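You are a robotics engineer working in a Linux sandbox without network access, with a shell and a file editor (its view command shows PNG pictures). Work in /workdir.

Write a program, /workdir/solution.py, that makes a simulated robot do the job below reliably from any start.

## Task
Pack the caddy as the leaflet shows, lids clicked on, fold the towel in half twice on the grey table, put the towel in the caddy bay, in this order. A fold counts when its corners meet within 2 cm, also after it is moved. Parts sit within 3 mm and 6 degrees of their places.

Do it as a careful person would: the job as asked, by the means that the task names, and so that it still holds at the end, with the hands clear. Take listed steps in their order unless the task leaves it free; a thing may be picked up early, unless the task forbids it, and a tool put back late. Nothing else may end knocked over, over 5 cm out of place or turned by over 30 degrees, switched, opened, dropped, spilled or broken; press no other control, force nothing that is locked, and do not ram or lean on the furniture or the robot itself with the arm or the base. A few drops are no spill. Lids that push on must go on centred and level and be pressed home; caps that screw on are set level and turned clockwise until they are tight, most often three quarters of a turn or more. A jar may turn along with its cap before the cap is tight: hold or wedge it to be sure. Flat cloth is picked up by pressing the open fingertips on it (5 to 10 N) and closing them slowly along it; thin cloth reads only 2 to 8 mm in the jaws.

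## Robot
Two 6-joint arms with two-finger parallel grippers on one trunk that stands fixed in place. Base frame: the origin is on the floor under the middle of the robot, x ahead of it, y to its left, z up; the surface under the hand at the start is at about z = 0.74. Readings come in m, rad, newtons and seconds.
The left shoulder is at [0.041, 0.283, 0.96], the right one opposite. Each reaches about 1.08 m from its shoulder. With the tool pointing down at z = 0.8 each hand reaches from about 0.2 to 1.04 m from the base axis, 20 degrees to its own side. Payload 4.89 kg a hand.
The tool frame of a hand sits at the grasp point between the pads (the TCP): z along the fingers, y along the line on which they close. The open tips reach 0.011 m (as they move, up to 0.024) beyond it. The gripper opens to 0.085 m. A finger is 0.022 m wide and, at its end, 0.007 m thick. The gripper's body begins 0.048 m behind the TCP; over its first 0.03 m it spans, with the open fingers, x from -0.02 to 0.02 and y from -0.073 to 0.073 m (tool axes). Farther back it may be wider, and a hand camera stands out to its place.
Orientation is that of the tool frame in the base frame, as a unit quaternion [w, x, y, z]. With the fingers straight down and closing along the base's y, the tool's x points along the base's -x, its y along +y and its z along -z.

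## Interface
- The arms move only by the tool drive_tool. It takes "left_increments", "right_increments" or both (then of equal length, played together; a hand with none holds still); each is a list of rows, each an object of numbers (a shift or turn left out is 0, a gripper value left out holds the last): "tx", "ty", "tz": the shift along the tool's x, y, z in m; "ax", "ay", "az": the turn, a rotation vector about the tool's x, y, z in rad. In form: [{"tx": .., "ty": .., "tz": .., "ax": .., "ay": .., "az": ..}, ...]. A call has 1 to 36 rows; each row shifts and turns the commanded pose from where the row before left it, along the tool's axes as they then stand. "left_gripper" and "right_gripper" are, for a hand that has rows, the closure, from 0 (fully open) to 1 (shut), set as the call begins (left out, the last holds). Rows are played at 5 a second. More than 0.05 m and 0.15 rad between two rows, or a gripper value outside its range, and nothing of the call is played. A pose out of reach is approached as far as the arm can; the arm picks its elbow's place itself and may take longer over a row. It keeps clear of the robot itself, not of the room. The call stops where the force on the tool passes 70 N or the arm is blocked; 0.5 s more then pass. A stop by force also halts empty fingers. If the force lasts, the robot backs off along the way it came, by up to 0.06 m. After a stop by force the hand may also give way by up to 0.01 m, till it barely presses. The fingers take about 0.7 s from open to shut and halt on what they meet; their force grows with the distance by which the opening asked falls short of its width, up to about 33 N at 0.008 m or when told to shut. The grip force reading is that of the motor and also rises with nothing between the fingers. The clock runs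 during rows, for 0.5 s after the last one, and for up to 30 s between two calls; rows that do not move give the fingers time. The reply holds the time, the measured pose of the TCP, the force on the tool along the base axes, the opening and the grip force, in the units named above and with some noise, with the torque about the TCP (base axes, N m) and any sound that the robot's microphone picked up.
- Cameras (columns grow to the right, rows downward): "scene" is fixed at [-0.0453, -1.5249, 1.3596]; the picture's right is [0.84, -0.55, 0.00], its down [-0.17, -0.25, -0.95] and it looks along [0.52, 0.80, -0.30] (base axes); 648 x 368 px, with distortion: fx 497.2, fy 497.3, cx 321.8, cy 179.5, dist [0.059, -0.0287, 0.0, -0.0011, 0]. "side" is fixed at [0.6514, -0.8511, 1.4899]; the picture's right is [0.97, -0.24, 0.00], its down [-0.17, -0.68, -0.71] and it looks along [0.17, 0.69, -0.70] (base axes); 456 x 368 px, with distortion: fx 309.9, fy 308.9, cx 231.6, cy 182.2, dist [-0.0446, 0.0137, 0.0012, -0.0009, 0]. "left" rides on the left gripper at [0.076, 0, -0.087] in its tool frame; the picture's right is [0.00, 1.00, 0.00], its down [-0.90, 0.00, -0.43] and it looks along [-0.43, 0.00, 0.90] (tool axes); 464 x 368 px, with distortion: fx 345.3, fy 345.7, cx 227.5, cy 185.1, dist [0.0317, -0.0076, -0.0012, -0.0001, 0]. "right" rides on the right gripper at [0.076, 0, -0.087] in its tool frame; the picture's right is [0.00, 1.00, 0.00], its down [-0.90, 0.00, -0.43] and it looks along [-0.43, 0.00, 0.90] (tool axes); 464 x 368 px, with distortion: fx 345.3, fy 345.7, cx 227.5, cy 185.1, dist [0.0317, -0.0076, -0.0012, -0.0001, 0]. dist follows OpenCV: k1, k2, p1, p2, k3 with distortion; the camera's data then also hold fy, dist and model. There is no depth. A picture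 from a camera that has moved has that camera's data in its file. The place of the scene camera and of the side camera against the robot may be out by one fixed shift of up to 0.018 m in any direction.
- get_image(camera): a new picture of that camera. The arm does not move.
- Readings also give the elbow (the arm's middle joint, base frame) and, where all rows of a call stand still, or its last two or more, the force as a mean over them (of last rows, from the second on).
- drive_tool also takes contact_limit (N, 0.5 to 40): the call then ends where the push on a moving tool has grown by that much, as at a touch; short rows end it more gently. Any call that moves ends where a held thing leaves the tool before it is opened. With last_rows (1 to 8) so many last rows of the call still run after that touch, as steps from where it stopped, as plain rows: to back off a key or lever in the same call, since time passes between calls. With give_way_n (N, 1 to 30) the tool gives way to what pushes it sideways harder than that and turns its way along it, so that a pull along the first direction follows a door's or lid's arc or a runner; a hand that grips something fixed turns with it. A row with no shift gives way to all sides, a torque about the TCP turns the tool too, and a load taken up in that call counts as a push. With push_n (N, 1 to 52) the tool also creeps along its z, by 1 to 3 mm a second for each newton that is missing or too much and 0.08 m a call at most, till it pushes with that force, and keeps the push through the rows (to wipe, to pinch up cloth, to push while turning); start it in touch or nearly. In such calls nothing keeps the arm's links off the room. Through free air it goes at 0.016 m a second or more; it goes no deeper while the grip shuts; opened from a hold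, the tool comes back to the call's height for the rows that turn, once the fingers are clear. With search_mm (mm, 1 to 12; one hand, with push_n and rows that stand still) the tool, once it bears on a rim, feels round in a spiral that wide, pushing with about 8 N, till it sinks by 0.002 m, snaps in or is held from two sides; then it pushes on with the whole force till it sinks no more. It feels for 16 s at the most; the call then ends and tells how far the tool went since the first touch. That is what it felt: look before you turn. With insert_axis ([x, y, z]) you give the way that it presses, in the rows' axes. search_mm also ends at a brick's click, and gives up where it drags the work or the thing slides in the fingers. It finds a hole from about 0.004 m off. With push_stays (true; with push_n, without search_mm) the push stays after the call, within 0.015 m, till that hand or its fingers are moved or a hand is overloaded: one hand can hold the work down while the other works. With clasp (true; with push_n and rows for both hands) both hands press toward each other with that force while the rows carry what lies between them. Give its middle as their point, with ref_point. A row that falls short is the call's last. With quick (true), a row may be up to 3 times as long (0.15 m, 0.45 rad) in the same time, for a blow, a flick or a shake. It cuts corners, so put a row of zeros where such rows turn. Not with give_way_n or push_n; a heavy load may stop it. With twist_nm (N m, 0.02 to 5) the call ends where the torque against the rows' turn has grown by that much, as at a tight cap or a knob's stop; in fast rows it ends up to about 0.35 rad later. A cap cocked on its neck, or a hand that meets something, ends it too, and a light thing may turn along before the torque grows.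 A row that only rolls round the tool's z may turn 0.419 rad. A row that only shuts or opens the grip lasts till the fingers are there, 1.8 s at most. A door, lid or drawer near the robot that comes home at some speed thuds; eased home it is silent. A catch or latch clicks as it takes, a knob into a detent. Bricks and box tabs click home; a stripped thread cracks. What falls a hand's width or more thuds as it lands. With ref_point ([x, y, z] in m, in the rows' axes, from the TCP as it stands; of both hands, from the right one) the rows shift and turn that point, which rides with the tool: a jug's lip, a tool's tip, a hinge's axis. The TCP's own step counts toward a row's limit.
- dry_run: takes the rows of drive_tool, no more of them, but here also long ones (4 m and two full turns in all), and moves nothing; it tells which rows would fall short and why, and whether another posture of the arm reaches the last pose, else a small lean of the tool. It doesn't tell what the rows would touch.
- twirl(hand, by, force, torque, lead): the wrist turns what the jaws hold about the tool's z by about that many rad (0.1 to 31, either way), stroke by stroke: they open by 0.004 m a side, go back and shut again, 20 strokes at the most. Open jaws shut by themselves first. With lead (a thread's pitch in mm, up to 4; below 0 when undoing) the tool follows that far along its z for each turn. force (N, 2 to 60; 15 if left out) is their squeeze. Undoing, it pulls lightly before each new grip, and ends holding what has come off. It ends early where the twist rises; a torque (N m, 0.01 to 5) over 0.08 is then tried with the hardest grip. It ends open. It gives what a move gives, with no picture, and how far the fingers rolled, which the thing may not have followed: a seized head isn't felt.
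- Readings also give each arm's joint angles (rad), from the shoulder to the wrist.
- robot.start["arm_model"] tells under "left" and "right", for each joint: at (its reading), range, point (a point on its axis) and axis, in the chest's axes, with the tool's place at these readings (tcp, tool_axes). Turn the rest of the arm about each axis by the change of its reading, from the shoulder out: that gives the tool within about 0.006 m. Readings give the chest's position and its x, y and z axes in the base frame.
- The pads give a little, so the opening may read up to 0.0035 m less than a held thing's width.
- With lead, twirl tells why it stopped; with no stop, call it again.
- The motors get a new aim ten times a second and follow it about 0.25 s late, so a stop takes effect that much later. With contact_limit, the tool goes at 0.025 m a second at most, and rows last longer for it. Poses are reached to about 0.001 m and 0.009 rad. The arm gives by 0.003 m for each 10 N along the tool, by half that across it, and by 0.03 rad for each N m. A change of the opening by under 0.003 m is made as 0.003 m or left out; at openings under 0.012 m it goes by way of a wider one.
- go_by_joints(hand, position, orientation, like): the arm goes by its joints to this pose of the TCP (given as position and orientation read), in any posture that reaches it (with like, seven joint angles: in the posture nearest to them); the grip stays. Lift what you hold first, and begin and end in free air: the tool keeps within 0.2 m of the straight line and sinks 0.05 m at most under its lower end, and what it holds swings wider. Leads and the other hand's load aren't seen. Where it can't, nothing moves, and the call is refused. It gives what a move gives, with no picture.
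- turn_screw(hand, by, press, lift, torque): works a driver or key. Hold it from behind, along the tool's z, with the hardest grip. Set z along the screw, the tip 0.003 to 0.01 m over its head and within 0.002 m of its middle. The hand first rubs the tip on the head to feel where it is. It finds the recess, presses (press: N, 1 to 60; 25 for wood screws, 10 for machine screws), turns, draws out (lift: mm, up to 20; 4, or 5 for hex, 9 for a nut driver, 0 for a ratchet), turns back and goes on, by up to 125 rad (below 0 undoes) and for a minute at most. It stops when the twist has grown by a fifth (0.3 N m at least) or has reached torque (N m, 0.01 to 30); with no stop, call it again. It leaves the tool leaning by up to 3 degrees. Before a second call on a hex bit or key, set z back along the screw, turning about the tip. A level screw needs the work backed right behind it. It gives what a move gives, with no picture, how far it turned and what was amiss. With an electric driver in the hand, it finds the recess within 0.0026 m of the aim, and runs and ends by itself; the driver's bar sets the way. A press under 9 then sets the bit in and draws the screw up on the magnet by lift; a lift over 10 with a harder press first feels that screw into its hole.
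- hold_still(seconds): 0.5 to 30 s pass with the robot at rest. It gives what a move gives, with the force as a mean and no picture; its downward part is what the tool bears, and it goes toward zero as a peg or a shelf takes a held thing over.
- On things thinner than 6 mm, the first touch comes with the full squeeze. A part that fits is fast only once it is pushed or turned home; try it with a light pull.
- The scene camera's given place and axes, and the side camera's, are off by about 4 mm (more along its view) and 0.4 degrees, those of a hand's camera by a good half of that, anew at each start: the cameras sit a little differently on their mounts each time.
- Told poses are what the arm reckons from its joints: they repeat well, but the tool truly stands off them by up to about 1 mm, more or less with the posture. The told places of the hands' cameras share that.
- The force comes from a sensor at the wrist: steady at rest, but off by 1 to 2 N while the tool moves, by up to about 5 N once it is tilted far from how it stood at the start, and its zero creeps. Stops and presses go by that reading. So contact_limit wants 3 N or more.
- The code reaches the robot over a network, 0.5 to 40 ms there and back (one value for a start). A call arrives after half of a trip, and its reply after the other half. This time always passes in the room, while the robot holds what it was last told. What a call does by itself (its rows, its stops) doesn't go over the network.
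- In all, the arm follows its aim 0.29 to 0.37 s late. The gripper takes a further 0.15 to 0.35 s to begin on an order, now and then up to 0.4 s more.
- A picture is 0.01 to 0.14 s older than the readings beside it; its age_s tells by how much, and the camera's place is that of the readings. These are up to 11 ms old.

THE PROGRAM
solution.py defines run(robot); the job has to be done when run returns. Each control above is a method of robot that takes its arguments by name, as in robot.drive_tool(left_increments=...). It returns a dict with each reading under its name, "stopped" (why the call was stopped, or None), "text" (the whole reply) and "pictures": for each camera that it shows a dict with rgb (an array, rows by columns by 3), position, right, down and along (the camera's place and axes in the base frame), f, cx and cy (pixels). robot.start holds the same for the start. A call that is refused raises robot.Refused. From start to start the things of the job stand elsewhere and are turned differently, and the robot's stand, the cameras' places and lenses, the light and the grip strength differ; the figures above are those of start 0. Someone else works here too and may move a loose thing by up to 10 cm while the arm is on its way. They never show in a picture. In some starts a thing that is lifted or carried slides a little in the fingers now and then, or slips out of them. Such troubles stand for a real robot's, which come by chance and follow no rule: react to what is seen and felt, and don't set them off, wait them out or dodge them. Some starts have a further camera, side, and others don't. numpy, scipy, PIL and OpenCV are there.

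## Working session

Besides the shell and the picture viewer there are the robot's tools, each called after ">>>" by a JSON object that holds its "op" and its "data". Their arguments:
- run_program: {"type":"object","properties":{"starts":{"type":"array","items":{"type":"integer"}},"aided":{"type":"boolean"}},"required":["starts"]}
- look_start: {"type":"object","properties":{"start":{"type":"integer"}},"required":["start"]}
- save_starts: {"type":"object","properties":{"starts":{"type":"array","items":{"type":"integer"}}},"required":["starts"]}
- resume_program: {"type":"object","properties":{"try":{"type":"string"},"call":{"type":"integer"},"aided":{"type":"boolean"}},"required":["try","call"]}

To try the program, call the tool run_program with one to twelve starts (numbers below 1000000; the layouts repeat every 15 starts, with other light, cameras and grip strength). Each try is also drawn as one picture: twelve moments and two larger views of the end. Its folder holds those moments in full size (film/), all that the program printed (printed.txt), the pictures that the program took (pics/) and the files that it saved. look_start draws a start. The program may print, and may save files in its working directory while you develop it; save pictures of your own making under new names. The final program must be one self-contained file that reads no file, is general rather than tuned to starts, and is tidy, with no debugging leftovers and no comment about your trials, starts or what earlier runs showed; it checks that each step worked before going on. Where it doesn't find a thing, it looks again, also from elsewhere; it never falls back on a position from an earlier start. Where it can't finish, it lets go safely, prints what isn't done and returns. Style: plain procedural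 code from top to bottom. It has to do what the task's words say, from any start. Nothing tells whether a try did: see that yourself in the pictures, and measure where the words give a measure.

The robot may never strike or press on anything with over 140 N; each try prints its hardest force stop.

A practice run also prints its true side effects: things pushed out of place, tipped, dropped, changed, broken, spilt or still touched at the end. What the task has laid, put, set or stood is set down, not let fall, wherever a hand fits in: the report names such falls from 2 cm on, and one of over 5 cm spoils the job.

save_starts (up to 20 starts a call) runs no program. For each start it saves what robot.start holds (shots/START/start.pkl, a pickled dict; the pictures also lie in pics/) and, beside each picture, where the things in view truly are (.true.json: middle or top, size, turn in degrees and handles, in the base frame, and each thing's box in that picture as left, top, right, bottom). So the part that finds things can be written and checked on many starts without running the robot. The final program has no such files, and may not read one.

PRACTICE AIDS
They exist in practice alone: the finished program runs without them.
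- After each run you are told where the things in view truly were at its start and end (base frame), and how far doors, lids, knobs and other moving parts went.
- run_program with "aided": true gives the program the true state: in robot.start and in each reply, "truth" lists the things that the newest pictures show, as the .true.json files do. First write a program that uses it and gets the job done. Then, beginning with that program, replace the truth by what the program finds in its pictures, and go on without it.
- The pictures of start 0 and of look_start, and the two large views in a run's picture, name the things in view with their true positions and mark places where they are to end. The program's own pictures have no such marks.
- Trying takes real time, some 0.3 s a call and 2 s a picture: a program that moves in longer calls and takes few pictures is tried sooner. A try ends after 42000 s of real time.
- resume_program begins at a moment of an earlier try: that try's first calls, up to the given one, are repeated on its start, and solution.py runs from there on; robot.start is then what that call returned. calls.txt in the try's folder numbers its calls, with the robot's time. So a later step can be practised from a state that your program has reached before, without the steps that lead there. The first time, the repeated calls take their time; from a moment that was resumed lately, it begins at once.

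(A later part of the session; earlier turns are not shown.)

View /workdir/runs/026_start134/film.png

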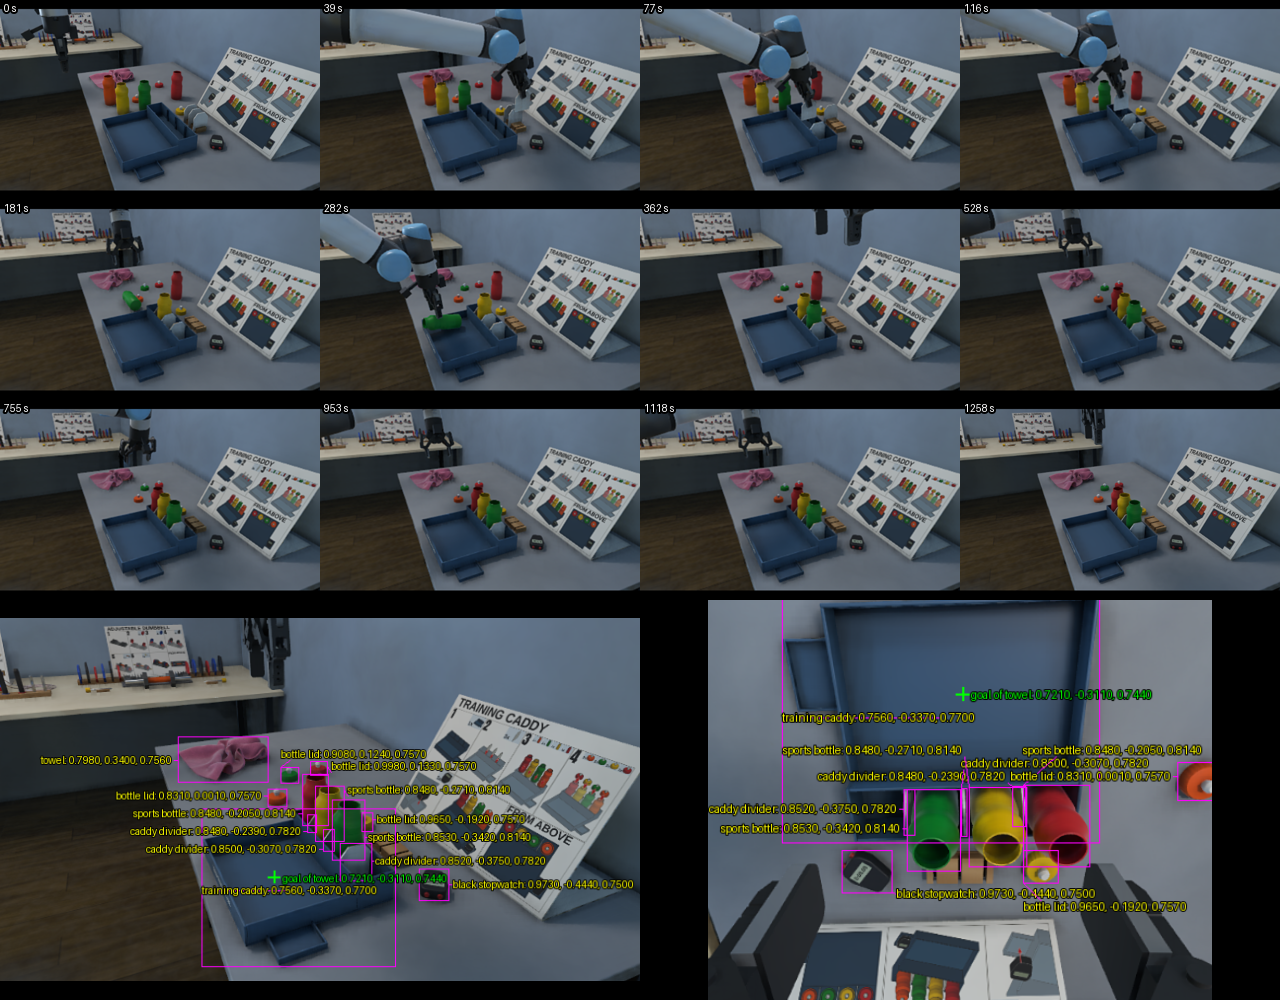

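View /workdir/runs/026_start135/film.png

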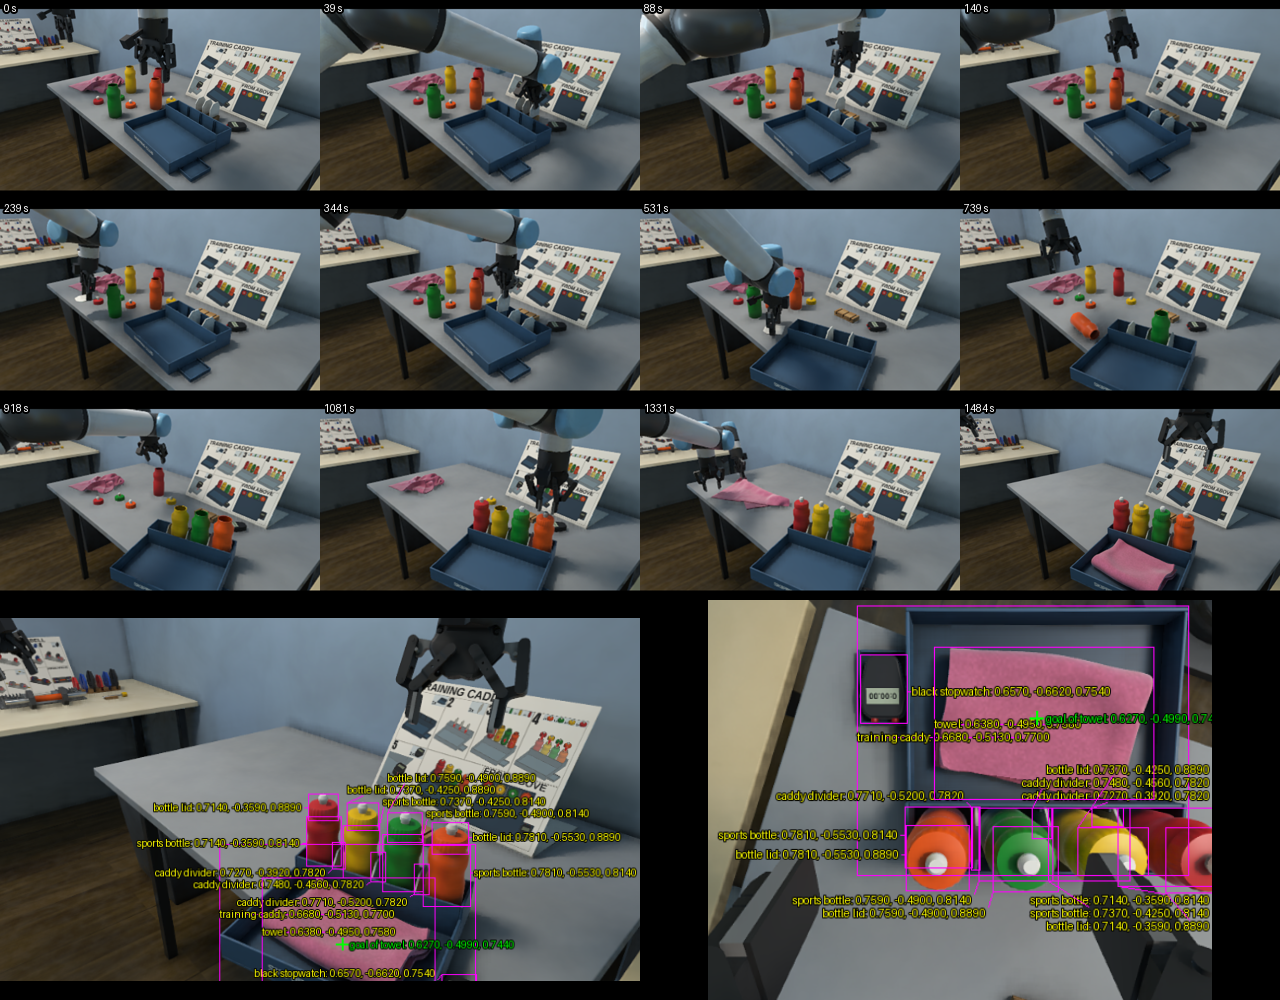

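```bash
cd /workdir; head -c 1500 runs/026_start134/calls.txt; echo; awk '{print}' runs/026_start134/calls.txt | sed -n 60,150p | cut -c1-200
```

```text
1 2.5 s drive_tool
2 3.9 s drive_tool
3 3.9 s get_image
4 7.5 s drive_tool
5 7.5 s get_image
6 11.0 s drive_tool
7 11.0 s get_image
8 14.4 s drive_tool
9 14.4 s get_image
10 16.3 s drive_tool
11 16.3 s get_image
12 19.7 s drive_tool
13 19.7 s get_image
14 21.9 s drive_tool
15 21.9 s get_image
16 23.6 s drive_tool
17 23.6 s get_image
18 24.8 s drive_tool
19 24.8 s get_image
20 28.9 s drive_tool
21 28.9 s get_image
22 33.4 s drive_tool
23 33.4 s get_image
24 36.2 s drive_tool
25 37.4 s drive_tool
26 39.0 s drive_tool
27 41.0 s drive_tool
28 41.0 s get_image
29 42.3 s drive_tool
30 43.3 s drive_tool
31 46.1 s drive_tool
32 49.0 s drive_tool
33 50.2 s drive_tool
34 51.2 s drive_tool
35 55.6 s drive_tool
36 55.6 s get_image
37 60.0 s drive_tool
38 60.1 s get_image
39 62.9 s drive_tool
40 63.9 s drive_tool
41 64.9 s drive_tool
42 65.9 s drive_tool
43 67.1 s drive_tool
44 68.7 s drive_tool
45 70.7 s drive_tool
46 70.7 s get_image
47 72.0 s drive_tool
48 73.0 s drive_tool
49 74.0 s drive_tool
50 75.1 s drive_tool
51 77.2 s drive_tool
52 78.3 s drive_tool
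53 79.4 s drive_tool
54 80.4 s drive_tool
55 81.4 s drive_tool
56 83.3 s drive_tool
57 84.5 s drive_tool
58 85.5 s drive_tool
59 86.5 s drive_tool
60 87.5 s drive_tool
61 90.3 s drive_tool
62 93.2 s drive_tool
63 94.4 s drive_tool
64 95.4 s drive_tool
65 99.6 s drive_tool
66 99.6 s get_image
67 103.8 s drive_tool
68 103.8 s get_image
69 106.5 s drive_tool
70 107.5 s drive_tool
71 108.5 s drive_tool
72 109.5 s drive_tool
73 110.9 s dr
60 87.5 s drive_tool
61 90.3 s drive_tool
62 93.2 s drive_tool
63 94.4 s drive_tool
64 95.4 s drive_tool
65 99.6 s drive_tool
66 99.6 s get_image
67 103.8 s drive_tool
68 103.8 s get_image
69 106.5 s drive_tool
70 107.5 s drive_tool
71 108.5 s drive_tool
72 109.5 s drive_tool
73 110.9 s drive_tool
74 112.5 s drive_tool
75 114.5 s drive_tool
76 114.5 s get_image
77 115.8 s drive_tool
78 116.8 s drive_tool
79 117.8 s drive_tool
80 118.8 s drive_tool
81 121.6 s drive_tool
82 124.4 s drive_tool
83 125.6 s drive_tool
84 126.6 s drive_tool
85 126.6 s get_image
86 129.5 s drive_tool
87 129.5 s get_image
88 135.9 s drive_tool
89 135.9 s get_image
90 137.4 s drive_tool
91 139.6 s drive_tool
92 141.6 s drive_tool
93 149.7 s drive_tool
94 149.7 s get_image
95 150.6 s drive_tool
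96 155.0 s drive_tool
97 156.2 s drive_tool
98 157.2 s drive_tool
99 157.2 s get_image
100 157.3 s get_image
101 159.7 s drive_tool
102 159.7 s get_image
103 164.9 s drive_tool
104 164.9 s get_image
105 166.4 s drive_tool
106 168.6 s drive_tool
107 170.1 s drive_tool
108 174.2 s drive_tool
109 175.0 s drive_tool
110 177.1 s drive_tool
111 177.1 s get_image
112 180.8 s drive_tool
113 180.8 s get_image
114 183.0 s drive_tool
115 183.0 s get_image
116 185.9 s drive_tool
117 185.9 s get_image
118 188.9 s drive_tool
119 188.9 s get_image
120 191.1 s drive_tool
121 191.1 s get_image
122 206.0 s drive_tool
123 206.0 s get_image
124 208.3 s drive_tool
125 208.3 s get_image
126 211.1 s drive_tool
127 211.1 s get_image
128 214.2 s drive_tool
129 214.2 s get_image
130 216.4 s drive_tool
131 216.4 s get_image
132 230.4 s drive_tool
133 233.8 s drive_tool
134 234.6 s drive_tool
135 236.8 s drive_tool
136 238.7 s drive_tool
137 248.4 s drive_tool
138 252.0 s drive_tool
139 253.6 s drive_tool
140 253.7 s get_image
141 257.4 s drive_tool
142 257.5 s get_image
143 259.7 s drive_tool
144 259.7 s get_image
145 262.5 s drive_tool
146 262.5 s get_image
147 265.6 s drive_tool
148 265.6 s get_image
149 267.8 s drive_tool
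150 267.8 s get_image
```

```bash
cd /workdir; cat src/a_head.py src/b_motion.py
```

```text
"""Pack the training caddy, fold the towel in half twice and lay it in the caddy's bay.

Lengths are in metres and angles in radians.
A place is (x, y, heading) on the table.
A pose of a hand is (x, y, z, lean x, lean y, yaw): the tool points down, is turned by the yaw
and is then swung by the lean, a level vector that points where the fingertips swing to.
A lie is a 4 x 4 matrix that takes a thing's own frame, about its middle and with z up, to the base frame.
"""
from contextlib import suppress
from itertools import product

import cv2
import numpy as np
from scipy.ndimage import maximum_filter1d, minimum_filter1d, uniform_filter1d
from scipy.optimize import least_squares
from scipy.sparse import coo_matrix
from scipy.sparse.csgraph import dijkstra
from scipy.spatial import ConvexHull, cKDTree
from scipy.spatial.transform import Rotation

TABLE = 0.74
HANDS = ("left", "right")
SIDE = {"left": 1, "right": -1}
DEGREE = np.pi / 180

# The arms and grippers.
PAN_AXIS = {"left": np.array([0.06, 0.42, 0.96]), "right": np.array([0.06, -0.42, 0.96])}
INWARD = {"left": -0.134, "right": 0.134}
ARM, WRIST, TOOL = 0.817, 0.1, 0.242
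FULL_OPENING = 0.085
POINTING_DOWN = np.diag([-1.0, 1.0, -1.0])
UPSIDE_DOWN = np.diag([1.0, -1.0, -1.0, 1.0])

# The caddy, from the middle of its bay: x toward the bottle row, y to the left.
CADDY_FLOOR = TABLE + 0.004
ROW_X, ROW_TOP, PITCH = 0.1286, TABLE + 0.06, 0.068
POCKET = (-0.0253, -0.1635)
BAY_TOP = TABLE + 0.04
RACK_TOP = TABLE + 0.022

# The parts.
DIVIDER_HEIGHT, DIVIDER_GRIP = 0.076, 0.024
BOTTLE_HEIGHT, BOTTLE_WIDTH, NECK = 0.14, 0.056, 0.041
LID_WIDTH, LID_HEIGHT, SPOUT_TOP = 0.047, 0.017, 0.034
LID_SEAT = CADDY_FLOOR + BOTTLE_HEIGHT - 0.012
WATCH_LENGTH, WATCH_WIDTH, WATCH_HEIGHT, DISPLAY_X = 0.064, 0.049, 0.02, 0.0103
COLOURS = ("red", "yellow", "green", "orange")
TOWEL_LENGTH, TOWEL_WIDTH, LAYER = 0.414, 0.274, 0.005
DIAGONAL = np.hypot(TOWEL_LENGTH, TOWEL_WIDTH)
WATCH, DIVIDER = ("stopwatch", "black"), ("divider", "grey")
BOTTLES, LIDS = ([(kind, colour) for colour in COLOURS] for kind in ("bottle", "lid"))

# The grip on the towel's faces where its hem overhangs the table.
LEVEL = 68 * DEGREE
ROLLS = {"left": -np.pi / 2, "right": np.pi / 2}
OVERHANG, HEM_DEPTH, HEM_INSET, AJAR = 0.019, 0.026, 0.034, 0.028
BITE = 0.038

# The room that the parts take: half sides, rounding and height.
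SIZES = {"bottle": (0.0, 0.0, 0.028, BOTTLE_HEIGHT), "lid": (0.0, 0.0, 0.024, SPOUT_TOP),
         "stopwatch": (0.014, 0.006, 0.018, WATCH_HEIGHT)}
MIDDLE = {"bottle": BOTTLE_HEIGHT / 2, "lid": LID_HEIGHT / 2, "stopwatch": WATCH_HEIGHT / 2}

# Hue (degrees), its tolerance, and the least and most saturation.
PAINT = {"red": (358, 8, 0.58, 1.0), "orange": (16, 9, 0.62, 1.0), "yellow": (45, 13, 0.6, 1.0),
         "green": (128, 30, 0.4, 1.0), "blue": (210, 22, 0.27, 1.0), "pink": (343, 20, 0.2, 0.8),
         "brown": (31, 12, 0.35, 0.8)}

state = {}


class Trouble(Exception):
    """A step did not go as meant."""


def name_of(thing):
    return " ".join(thing[::-1])


# ---------------------------------------------------------------- geometry

def heading(angle):
    return np.array([np.cos(angle), np.sin(angle)])


def bearing(vector):
    return np.arctan2(vector[1], vector[0])


def wrapped(angle, period=2 * np.pi):
    return (angle + period / 2) % period - period / 2


def length(vector):
    return np.linalg.norm(vector, axis=-1)


def unit(vector):
    return vector / np.maximum(length(vector), 1e-12)[..., None]


def placed(place, points):
    """Points of a thing's own frame in the base frame; heights stay as they are."""
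    points = np.array(points, float)
    c, s = heading(place[2])
    points[..., :2] = points[..., :2] @ np.array([[c, s], [-s, c]]) + place[:2]
    return points


def relative(place, points):
    """Table points of the base frame in a thing's own frame."""
    return placed((0.0, 0.0, -place[2]), np.asarray(points)[..., :2] - place[:2])


def pose_at(point, yaw=0.0, tilt=0.0):
    """The pose with the TCP at a point and the fingertips swung away from the hand's camera."""
    return np.array([*point, *(tilt * heading(yaw)), yaw], float)


def swing(lean):
    return Rotation.from_rotvec(lean @ [[0.0, -1.0, 0.0], [1.0, 0.0, 0.0]]).as_matrix()


def tool_axes(pose):
    return swing(pose[..., 3:5]) @ Rotation.from_rotvec(pose[..., 5:] * [0.0, 0.0, 1.0]).as_matrix() @ POINTING_DOWN


def pose_from(position, axes):
    lean = unit(axes[:2, 2]) * np.arctan2(length(axes[:2, 2]), -axes[2, 2])
    return np.array([*position, *lean, bearing(-(swing(lean).T @ axes)[:, 0])])


def lie_of(turns, middles):
    lies = np.zeros((*np.shape(middles)[:-1], 4, 4))
    lies[..., :3, :3], lies[..., :3, 3], lies[..., 3, 3] = turns, middles, 1.0
    return lies


def lying_points(lie, points):
    return points @ lie[:3, :3].T + lie[:3, 3]


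def corners_of(kind):
    """The corners of a thing's convex hull in its own frame."""
    if kind == "divider":
        half = [(0.0315, -0.038), (0.0315, 0.018), (0.0157, 0.038)]
        return np.array([(side * x, y, z) for x, z in half for side in (-1, 1) for y in (-0.0015, 0.0015)])
    if kind == "stopwatch":
        half = [(0.0315, 0.013), (0.027, 0.02), (0.008, 0.024), (-0.027, 0.017), (-0.0315, 0.011)]
        return np.array([(x, side * y, z) for x, y in half for side in (-1, 1) for z in (-0.009, 0.009)])
    profile = {"bottle": [(0.028, -0.068), (0.028, 0.042), (NECK / 2, 0.07)],
               "lid": [(LID_WIDTH / 2, -0.008), (LID_WIDTH / 2, 0.008)]}[kind]
    return np.array([(*(radius * heading(k * np.pi / 8)), z) for radius, z in profile for k in range(16)])


def shifted(pose, shift):
    return pose + np.array([*shift, 0.0, 0.0, 0.0])


def raised(pose, by):
    return shifted(pose, (0.0, 0.0, by))


def at_height(pose, z):
    return raised(pose, z - pose[2])


def backed(pose, by):
    return shifted(pose, -by * tool_axes(pose)[:, 2])


def tip_reach(opening):
    """How far the fingertips stand beyond the TCP."""
    return np.sqrt(0.057 ** 2 - (opening / 2 - 0.005) ** 2) - 0.0325


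def tips_at(point, yaw, tilt, opening):
    """The pose that has the middle between the fingertips at a point."""
    return backed(pose_at(point, yaw, tilt), tip_reach(opening))


def outward_yaw(hand, point):
    """The heading of the upright plane in which an arm reaches out to a point."""
    offset = point[:2] - PAN_AXIS[hand][:2]
    return bearing(offset) - np.arcsin(INWARD[hand] / length(offset))


def wrist_joints(hand, pose):
    """The middles of the three wrist joints, from the hand back to the forearm."""
    along = tool_axes(pose)[:, 2]
    last = pose[:3] - TOOL * along
    across = np.array([*heading(outward_yaw(hand, last) + np.pi / 2), 0.0])
    middle = last - WRIST * unit(np.cross(along, across))
    return np.array([last, middle, middle - INWARD[hand] * across])


def spare_reach(hand, pose):
    """How much of the arm's length is left over at a pose; below zero it can't be reached."""
    last, middle, first = wrist_joints(hand, pose)
    twist = max(np.arccos(np.clip(tool_axes(pose)[:, 0] @ unit(middle - last), -1, 1)),
                abs(pose[5] - outward_yaw(hand, last)))
    if twist > 165 * DEGREE:
        return -1.0
    return ARM - length(first - PAN_AXIS[hand])


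def within_reach(hand, pose, spare=0.012):
    """The pose, drawn toward the shoulder as far as the arm needs it."""
    inward = -unit(pose[:2] - PAN_AXIS[hand][:2])
    for _ in range(150):
        if not -1.0 < spare_reach(hand, pose) < spare:
            break
        pose = shifted(pose, (*(0.003 * inward), 0.0))
    return pose


# ---------------------------------------------------------------- moving

def reading(hand, name):
    return np.array(state["reply"][f"{hand}_{name}"], float)


def pose_of(hand):
    w, x, y, z = reading(hand, "orientation")
    return pose_from(reading(hand, "position"), Rotation.from_quat([x, y, z, w]).as_matrix())


def tips_of(hand):
    return backed(pose_of(hand), -tip_reach(reading(hand, "opening")))[:3]


def row_between(first, second):
    axes = tool_axes(first)
    turn = Rotation.from_matrix(axes.T @ tool_axes(second)).as_rotvec()
    values = [*(axes.T @ (second[:3] - first[:3])), *turn]
    return {name: float(value) for name, value in zip(("tx", "ty", "tz", "ax", "ay", "az"), values)}


def note_slip():
    """Keep in mind where the held thing was lost, and break the step off."""
    held, state["held"] = state["held"], None
    if held["thing"] not in state["stowed"]:
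        state["loose"].pop(held["thing"], None)
        state["fallen"][held["thing"]] = tips_of(held["hand"])
    raise Trouble(f"the {name_of(held['thing'])} slipped out of the fingers")


def drive(rows, openings, **options):
    """Play rows for one hand or both; True if they all ran."""
    for hand, opening in openings.items():
        options[hand + "_gripper"] = float(np.clip(1 - opening / FULL_OPENING, 0.0, 1.0))
    for first in range(0, len(next(iter(rows.values()))), 36):
        part = {hand + "_increments": rows[hand][first:first + 36] for hand in rows}
        try:
            state["reply"] = state["robot"].drive_tool(**part, **options)
        except state["robot"].Refused as refusal:
            raise Trouble(f"a move was refused: {refusal}") from None
        state["heard"] += " ".join(line for line in state["reply"]["text"].splitlines() if line.startswith("heard"))
        if state["held"] and "left the tool" in str(state["reply"]["stopped"]):
            note_slip()
        if state["reply"]["stopped"]:
            return False
    return True


def follow(paths, step=0.045, rest=0, openings=None, **options):
    """Take each hand through its poses, in step with the other; True if nothing stopped them."""
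    now = {hand: pose_of(hand) for hand in paths}
    rows = {hand: [] for hand in paths}
    for goals in zip(*paths.values()):
        changes = {hand: goal - now[hand] for hand, goal in zip(paths, goals)}
        count = 1
        for goal, change in zip(goals, changes.values()):
            lean = max(length(goal[3:5]), length((goal - change)[3:5]))
            turn = np.hypot(length(change[3:5]), change[5]) * (1 + 0.12 * lean)
            count = max(count, int(np.ceil(max(length(change[:3]) / step, turn / 0.135))))
        for hand, change in changes.items():
            poses = [now[hand] + change * k / count for k in range(count + 1)]
            rows[hand] += [row_between(a, b) for a, b in zip(poses, poses[1:])]
            now[hand] = poses[-1]
    rows = {hand: rows[hand] + [{"tx": 0.0}] * rest for hand in rows}
    return drive(rows, openings or {}, **options)


def move_hands(paths, **options):
    """Go through free air and make sure that the hands got there."""
    while not follow(paths, **options):
        if "left the tool" not in state["reply"]["stopped"]:
            raise Trouble("a move was stopped: " + state["reply"]["stopped"])
    for hand, path in paths.items():
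        if length(pose_of(hand)[:3] - path[-1][:3]) > 0.02:
            raise Trouble(f"the {hand} hand fell short of its goal")


def move(hand, *poses, opening=None, **options):
    move_hands({hand: poses}, openings={} if opening is None else {hand: opening}, **options)


def settle(hand, pose):
    """Take out what is left between the hand and a pose close by."""
    for _ in range(3):
        if length(pose_of(hand)[:2] - pose[:2]) < 0.00025:
            break
        move(hand, pose, rest=1)


def feel(hand, pose, limit=5.0, step=0.004):
    """Go slowly toward a pose; True if the hand met something on the way."""
    return not follow({hand: [pose]}, step=step, contact_limit=limit)


def wait(hands, count, opening=None, **options):
    openings = {} if opening is None else {hand: opening for hand in hands}
    return drive({hand: [{"tx": 0.0}] * count for hand in hands}, openings, **options)


def set_jaws(hand, opening):
    wait([hand], 1, opening)
    return float(reading(hand, "opening"))
```

```bash
cd /workdir; sed -n 1,330p src/d_pack.py
```

```text
# ---------------------------------------------------------------- keeping clear

def slot(y):
    """The place of a divider in the caddy's row."""
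    return np.array([*placed(state["caddy"], (ROW_X, y)), state["caddy"][2]])


def filled_slots():
    return [slot(y) for y in state["filled"]]


def obstacles(without=None):
    """What stands on the table, as rounded upright blocks: x, y, heading, half sides, rounding, top."""
    caddy, rack, leaflet = state["caddy"], state["rack"], state["leaflet"]
    parts = [(-0.0945, 0.0, 0.002, 0.1375, BAY_TOP), (0.0, 0.136, 0.096, 0.002, BAY_TOP),
             (0.0, -0.136, 0.096, 0.002, BAY_TOP), (*POCKET, 0.039, 0.03, TABLE + 0.0125)]
    for side in (-1, 1):
        parts += [(ROW_X + side * 0.034, 0.0, 0.002, 0.1375, ROW_TOP), (ROW_X, side * 0.136, 0.0355, 0.002, ROW_TOP)]
    blocks = [(*placed(caddy, part[:2]), caddy[2], *part[2:4], 0.0, part[4]) for part in parts]
    blocks += [(*place, 0.028, 0.0015, 0.0, CADDY_FLOOR + DIVIDER_HEIGHT) for place in state["racked"] + filled_slots()]
    blocks.append((*rack, 0.02, 0.047, 0.0, RACK_TOP))
    blocks += [(*placed(leaflet, (0.1 + behind, 0.0)), leaflet[2], 0.1, 0.25, 0.0, TABLE + height)
               for behind, height in ((0.0, 0.03), (0.02, 0.1), (0.05, 0.3))]
    blocks += [(*place, *SIZES[thing[0]][:3], ground(place) + SIZES[thing[0]][3])
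               for thing, place in state["loose"].items() if thing != without]
    for kind, colour in state["stowed"]:
        if kind in ("bottle", "lid"):
            radius, top = (0.028, CADDY_FLOOR + BOTTLE_HEIGHT) if kind == "bottle" else (0.02, LID_SEAT + SPOUT_TOP)
            blocks.append((*compartment(colour), 0.0, 0.0, radius, top))
    blocks += [(*point, 0.0, 0.0, 0.0, 0.02, TABLE + 0.05) for point in state["towel"]]
    return np.array(blocks)


def beside(blocks, points):
    """How far each point is from each block, seen from above."""
    offsets = points[..., None, :2] - blocks[:, :2]
    sides = np.stack([(offsets * heading(blocks[:, 2] + turn).T).sum(-1) for turn in (0.0, np.pi / 2)], -1)
    return length(np.maximum(np.abs(sides) - blocks[:, 3:5], 0.0)) - blocks[:, 5]


def off_table(points):
    """How far points are above the table or before its edge."""
    return np.maximum(points[:, 2] - TABLE, state["edge"] - points[:, 0])


def hand_balls(opening):
    """The hand as balls (x, y, z, radius) in the tool frame; the last eight are the fingertips."""
    tip = tip_reach(opening)
    balls = [(0.0, 0.0, -0.09, 0.042), (0.0, 0.0, -0.14, 0.045), (0.0, 0.0, -0.19, 0.05), (0.0, 0.0, -0.242, 0.06),
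             (0.082, 0.0, -0.095, 0.028), (0.045, 0.0, -0.115, 0.02)]
    for side in (-1, 1):
        balls += [(0.0, side * 0.05, -0.063, 0.023), (0.0, side * (opening / 4 + 0.031), -0.036, 0.017),
                  (0.0, side * (opening / 2 + 0.01), tip - 0.032, 0.013)]
    balls += [(x, side * (opening / 2 + 0.0035), tip - z, 0.005) for side in (-1, 1) for x in (-0.007, 0.007)
              for z in (0.004, 0.016)]
    return np.array(balls)


def clearance(blocks, hand, pose, opening):
    """The least room between the hand with its wrist and the things or the table."""
    balls = hand_balls(opening)
    points = np.vstack([wrist_joints(hand, pose)[1:], pose[:3] + balls[:, :3] @ tool_axes(pose).T])
    radii = np.array([0.06, 0.06, *balls[:, 3]])
    level, above = beside(blocks, points), points[:, 2:] - blocks[:, 6]
    apart = np.where((level > 0) & (above > 0), np.hypot(level, above), np.maximum(level, above)).min(1)
    return min((apart - radii).min(), (off_table(points) - radii)[:-8].min())


def least_heights(poses, margin):
    """How high the TCP has to be at each pose to pass over everything, also if the load sags in the fingers."""
    held = state["held"]
    blocks, own = obstacles(held["thing"]), hand_balls(held["width"])[:-4]
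    blocks, balls = blocks[beside(blocks, poses).min(0) < 0.25], np.vstack([own, held["load"]])
    offsets = balls[:, :3] @ np.swapaxes(tool_axes(poses), 1, 2)
    near = beside(blocks, poses[:, None, :3] + offsets) < balls[:, 3:] + margin
    under = np.r_[own[:, 3] - 0.015, np.zeros(len(held["load"]))] - offsets[..., 2]
    return (np.where(near, blocks[:, 6] + 0.03, 0.0).max(-1, initial=TABLE + 0.021) + under).max(-1)


def grips(hand, width):
    """Whether the fingers have halted on something of this width."""
    return max(width - 0.006, 0.0005) < reading(hand, "opening") < width + 0.006


def carry(goal):
    """Take what a hand holds to a pose: low over the table, and round the things rather than over them."""
    hand = state["held"]["hand"]
    start = pose_of(hand)

    def poses_at(points):
        gone, left = length(points - start[:2]), length(points - goal[:2])
        poses = start + np.outer(gone / (gone + left + 1e-9), goal - start)
        poses[:, :2] = points
        return poses

    grid = plan_grid((start + goal) / 2, *(np.abs(goal - start)[:2] / 2 + 0.16), 0.01)
    points = grid.reshape(-1, 2)
    heights = np.concatenate([least_heights(poses_at(line), 0.02) for line in grid])
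    too_far = length(points - PAN_AXIS[hand][:2]) - length(np.array([start, goal])[:, :2] - PAN_AXIS[hand][:2]).max()
    toll = 40 * (heights - heights.min()) + 100 * np.maximum(too_far, 0) + 100 * np.maximum(0.66 - points[:, 0], 0)
    first, last = (np.argmin(length(points - pose[:2])) for pose in (start, goal))
    links = cKDTree(points).query_pairs(0.015, output_type="ndarray").T
    costs = length(points[links[0]] - points[links[1]]) * (1 + toll[links].mean(0))
    onward = dijkstra(coo_matrix((costs, links), shape=(len(points),) * 2), False, last, True)[1]
    way = [first]
    while way[-1] != last:
        way.append(onward[way[-1]])
    way = np.array([start[:2]] * 3 + list(points[way[1:-1]]) + [goal[:2]] * 3)
    poses = poses_at(np.vstack([start[:2], uniform_filter1d(way, 5, axis=0, mode="nearest")[1:-1], goal[:2]]))
    heights = maximum_filter1d(least_heights(poses, 0.008), 3)
    heights[-1] = max(heights[-1], goal[2])
    apart = length(poses[:, None, :2] - poses[:, :2])
    poses[:, 2] = (heights - 2 * apart).max(1)
    step = 0.016 if state["held"]["thing"][0] == "bottle" else 0.03
    move(hand, *(within_reach(hand, pose, 0.004) for pose in [*poses[:-1:2], poses[-1]]), step=step, rest=1)
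    if not grips(hand, state["held"]["width"]):
        note_slip()


def travel(hand, goal, height=0.96, **options):
    """Take an empty hand to a pose by way of a height at which it clears everything."""
    here = pose_of(hand)
    ways = [within_reach(hand, at_height(pose, height)) for pose in (here, goal) if pose[2] < height - 0.005]
    move(hand, *ways, goal, **options)


def overview_pose(hand):
    return pose_at((0.62, 0.30, 1.2), -35 * DEGREE, 5 * DEGREE) if hand == "left" else pose_at((0.7, -0.4, 1.2))


# ---------------------------------------------------------------- taking stock

def lookouts():
    """Poses from which the right hand's camera sees the table, part by part."""
    return [pose_at((x, y, z), yaw * DEGREE, tilt * DEGREE) for x, y, z, yaw, tilt in (
        (0.70, -0.45, 1.2, 0, 0), (0.74, -0.16, 1.18, 0, 10), (0.72, -0.66, 1.18, 0, 5), (0.84, -0.3, 1.1, 20, 10),
        (0.66, -0.08, 1.15, 35, 10), (0.92, -0.45, 1.05, -90, 0), (0.92, -0.45, 1.05, 90, 0),
        (0.6, -0.35, 1.25, 0, -10))]


def view_from(pose):
    travel("right", within_reach("right", pose), rest=2, opening=FULL_OPENING)
    return look("right")


def search_for(name, finder, first=()):
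    """Look from one pose after another until the finder makes out its thing."""
    for pose in [*first, *lookouts()]:
        found = finder(view_from(pose))
        if found is not None:
            return found
    raise Trouble(f"can't find the {name}")


def above_caddy(yaw=0.0):
    middle = placed(state["caddy"], (0.04, -0.01))
    return pose_at((*(middle - 0.04 * heading(yaw)), 1.1), yaw)


def calibrate():
    """See the caddy from three sides and from close by, and learn from it how the right camera sits."""
    views = []
    for pose in (above_caddy(np.pi / 2), above_caddy(), above_caddy(-np.pi / 2),
                 pose_at((*placed(state["caddy"], (0.1, 0.0)), 0.97), -np.pi / 2),
                 pose_at((*placed(state["caddy"], (0.1, 0.0)), 0.97), state["caddy"][2])):
        move("right", pose, rest=2)
        views.append(look("right"))
    place, _, share = fit(views, caddy_shape(), "blue", state["caddy"], (12, 6, 3, 2), "xyhm")
    if share < 0.6:
        state["mount"]["right"] = np.zeros(6)
        raise Trouble("the views of the caddy don't agree")
    state["caddy"] = place
    state["edge"] = np.mean([find_table_edge(view) for view in (views[0], views[2])])


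def track_caddy(view):
    """Make sure, as far as a view shows it, that the caddy stands where it was; a good view measures it anew."""
    view = caddy_only(view)
    view["clear"] = view["clear"] * (cv2.GaussianBlur(view["grey"], (0, 0), 3) > 30)
    shown = len(outline(view, caddy_shape(), state["caddy"])[0])
    place, _, share = fit([view], caddy_shape(), "blue", state["caddy"], (8, 4, 2.5))
    note("track", place - state["caddy"], shown, share)
    if shown > 30 and share < 0.25:
        raise Trouble("the caddy isn't where it was seen")
    if shown > 45 and share > 0.75:
        state["caddy"] = place


def refind_caddy():
    state["caddy"] = search_for("caddy", find_caddy, [above_caddy()])


def locate(things):
    """Look over the table until the things are seen, noting all that lies about; gives those that were."""
    views, seen = [look("left")], set()
    towel = find_towel(views[0], 0.025)
    if towel is not None:
        state["towel"] = towel
    for pose in lookouts()[1:]:
        views = [view_from(pose), *views[-2:]]
        for thing in [*BOTTLES, *LIDS, WATCH]:
            if thing not in state["stowed"] | seen and thing not in state["fallen"]:
                place = find_watch(views[0]) if thing == WATCH else find_round(views, *thing)
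                if place is not None:
                    state["loose"][thing] = place
                    seen.add(thing)
        if seen.issuperset(things) and state["stowed"].union(state["loose"]).issuperset([*BOTTLES, *LIDS, WATCH]):
            break
    return [thing for thing in things if thing in seen]


# ---------------------------------------------------------------- dividers

def holding_divider(place, above=0.0):
    """The pose of the hand that holds an upright divider by its faces."""
    tilt = state["held"]["tilt"] if state["held"] else 15 * DEGREE
    return tips_at((*place[:2], CADDY_FLOOR + DIVIDER_HEIGHT - DIVIDER_GRIP + above), place[2], tilt, 0.003)


def racked_dividers():
    rack = state["rack"]
    side_view = pose_at((*placed(rack, (-0.02, 0.0)), 0.94), rack[2] - np.pi / 2)
    return find_dividers(view_from(side_view), rack)


def pick_divider(place):
    """Take a divider out of the rack and lift it clear of the others; False if it doesn't stand right in its groove."""
    grasp = holding_divider(place)
    move("right", within_reach("right", at_height(grasp, 0.94)), raised(grasp, 0.04), opening=0.02, rest=1)
    again, _, share = fit([look("right")], divider_shape(CADDY_FLOOR), "light", place, (4, 2.5), "y")
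    if share < 0.35 or length(again[:2] - place[:2]) > 0.002:
        state["fallen"][DIVIDER] = place
        return False
    if feel("right", grasp, 6.0):
        raise Trouble("the fingers met something over the rack")
    settle("right", grasp)
    if not 0.0005 < set_jaws("right", 0.0) < 0.006:
        set_jaws("right", 0.02)
        raise Trouble("missed the divider")
    state["held"] = {"hand": "right", "thing": DIVIDER, "opening": 0.016, "tilt": 15 * DEGREE, "groove": place}
    move("right", raised(grasp, 0.03), within_reach("right", raised(grasp, 0.088), 0.004), step=0.02)
    return True


def lower_divider(seat, rim):
    """Feel the held divider into the slot at a place, whose rim has this height, and let it go there."""
    entry = rim - CADDY_FLOOR
    for aside in ((0, 0), (-2, 0), (2, 0), (-4, 0), (4, 0), (0, -1.7), (0, 1.7), (-6, 0), (6, 0)):
        place = (*placed(seat, np.array(aside) / 1000), seat[2])
        move("right", at_height(pose_of("right"), holding_divider(place, entry + 0.008)[2]),
             holding_divider(place, entry + 0.008), rest=1)
        settle("right", holding_divider(place, entry + 0.008))
        feel("right", holding_divider(place, entry - 0.012), 6.0, 0.002)
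        note("divider at", aside, (pose_of("right") - holding_divider(seat, entry))[:3] * 1000, reading("right", "force"))
        if pose_of("right")[2] < holding_divider(place, entry - 0.0045)[2]:
            break
    else:
        raise Trouble("the divider doesn't enter its slot")
    feel("right", holding_divider(place, -0.006), 10.0, 0.005)
    if pose_of("right")[2] > holding_divider(seat, 0.0015)[2]:
        wait(["right"], 10, push_n=20, insert_axis=[float(value) for value in -tool_axes(pose_of("right"))[2]])
    short = pose_of("right")[2] - holding_divider(seat)[2]
    note("divider short", short, reading("right", "force"))
    if short > entry - 0.012:
        raise Trouble("the divider sticks in its slot")
    release()
    move("right", at_height(pose_of("right"), 0.87))
    return short


def press_divider(seat):
    """Press a divider home with the shut fingers on its top; True if it is down."""
    top = tips_at((*seat[:2], CADDY_FLOOR + DIVIDER_HEIGHT), seat[2], 0.0, 0.0)
    move("right", raised(top, 0.06), opening=0.0, rest=3)
    feel("right", raised(top, -0.006), 8.0, 0.004)
    note("divider top", pose_of("right")[2] - top[2])
    for push in (20, 35):
        if pose_of("right")[2] > top[2] + 0.0015:
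            wait(["right"], 10, push_n=push)
    down = pose_of("right")[2] < top[2] + 0.002
    move("right", raised(top, 0.06))
    return down


# ---------------------------------------------------------------- picking up and setting down

def in_tool(pose, lie):
    """A lie as seen from the tool frame of a pose: the grip."""
    return np.linalg.inv(lie_of(tool_axes(pose), pose[:3])) @ lie


def tilt_in(grip):
    """The tilt of a hand with this grip when the thing is upright."""
    return np.arctan2(-grip[0, 2], -grip[2, 2])


def grasp_for(thing, place, yaw, tilt):
    """The pose that grasps a thing, the opening to come with and the width to be found."""
    point = place[:2]
    if thing[0] == "bottle" and ("lid", thing[1]) in state["stowed"]:
        opening, width = 0.071, BOTTLE_WIDTH
        ahead, z = 0.0, 0.101
    elif thing[0] == "bottle":
        opening, width = 0.06, NECK
        ahead, z = 0.009 * np.sin(tilt), 0.127 + 0.009 * np.sin(tilt) ** 2
    elif thing[0] == "lid":
        opening, width = 0.066, LID_WIDTH
        ahead, z = 0.012 * np.sin(tilt), 0.003 + 0.011 * abs(np.sin(tilt))
    else:
        across = abs(wrapped(yaw - place[2], np.pi)) < np.pi / 4
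        opening, width = (0.066, WATCH_WIDTH) if across else (0.078, WATCH_LENGTH)
        ahead, z = 0.0, 0.003 + 0.011 * abs(np.sin(tilt)) if across or tilt else 0.0145
    return tips_at((*(point + ahead * heading(yaw)), ground(place) + z), yaw, tilt, width), opening, width


def plan_grasp(thing):
    """The cost, hand, yaw and tilt of the best grasp on a thing, and whether it can go into the caddy so."""
    place, blocks, plans = state["loose"][thing], obstacles(thing), []
    for hand in HANDS:
        outward = outward_yaw(hand, place)
        if thing == WATCH:
            ways = [(wrapped(place[2] + k * np.pi / 2), tilt) for k in range(4) for tilt in range(-48, 49, 8)]
        else:
            ways = [(outward + turn * DEGREE, tilt) for turn in range(-90, 91, 15)
                    for tilt in (0, 8, 16, 24, 32, 40, 44, 48, 52, 56, 60)]
            ways += [(outward + turn * DEGREE, -tilt) for turn in (-155, 155) for tilt in range(24, 61, 4)]
        for yaw, tilt in ways:
            pose, opening, width = grasp_for(thing, place, yaw, tilt * DEGREE)
            spare = min(spare_reach(hand, pose), spare_reach(hand, backed(pose, 0.045)))
            if spare < 0.005 or abs(yaw) > 170 * DEGREE:
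```

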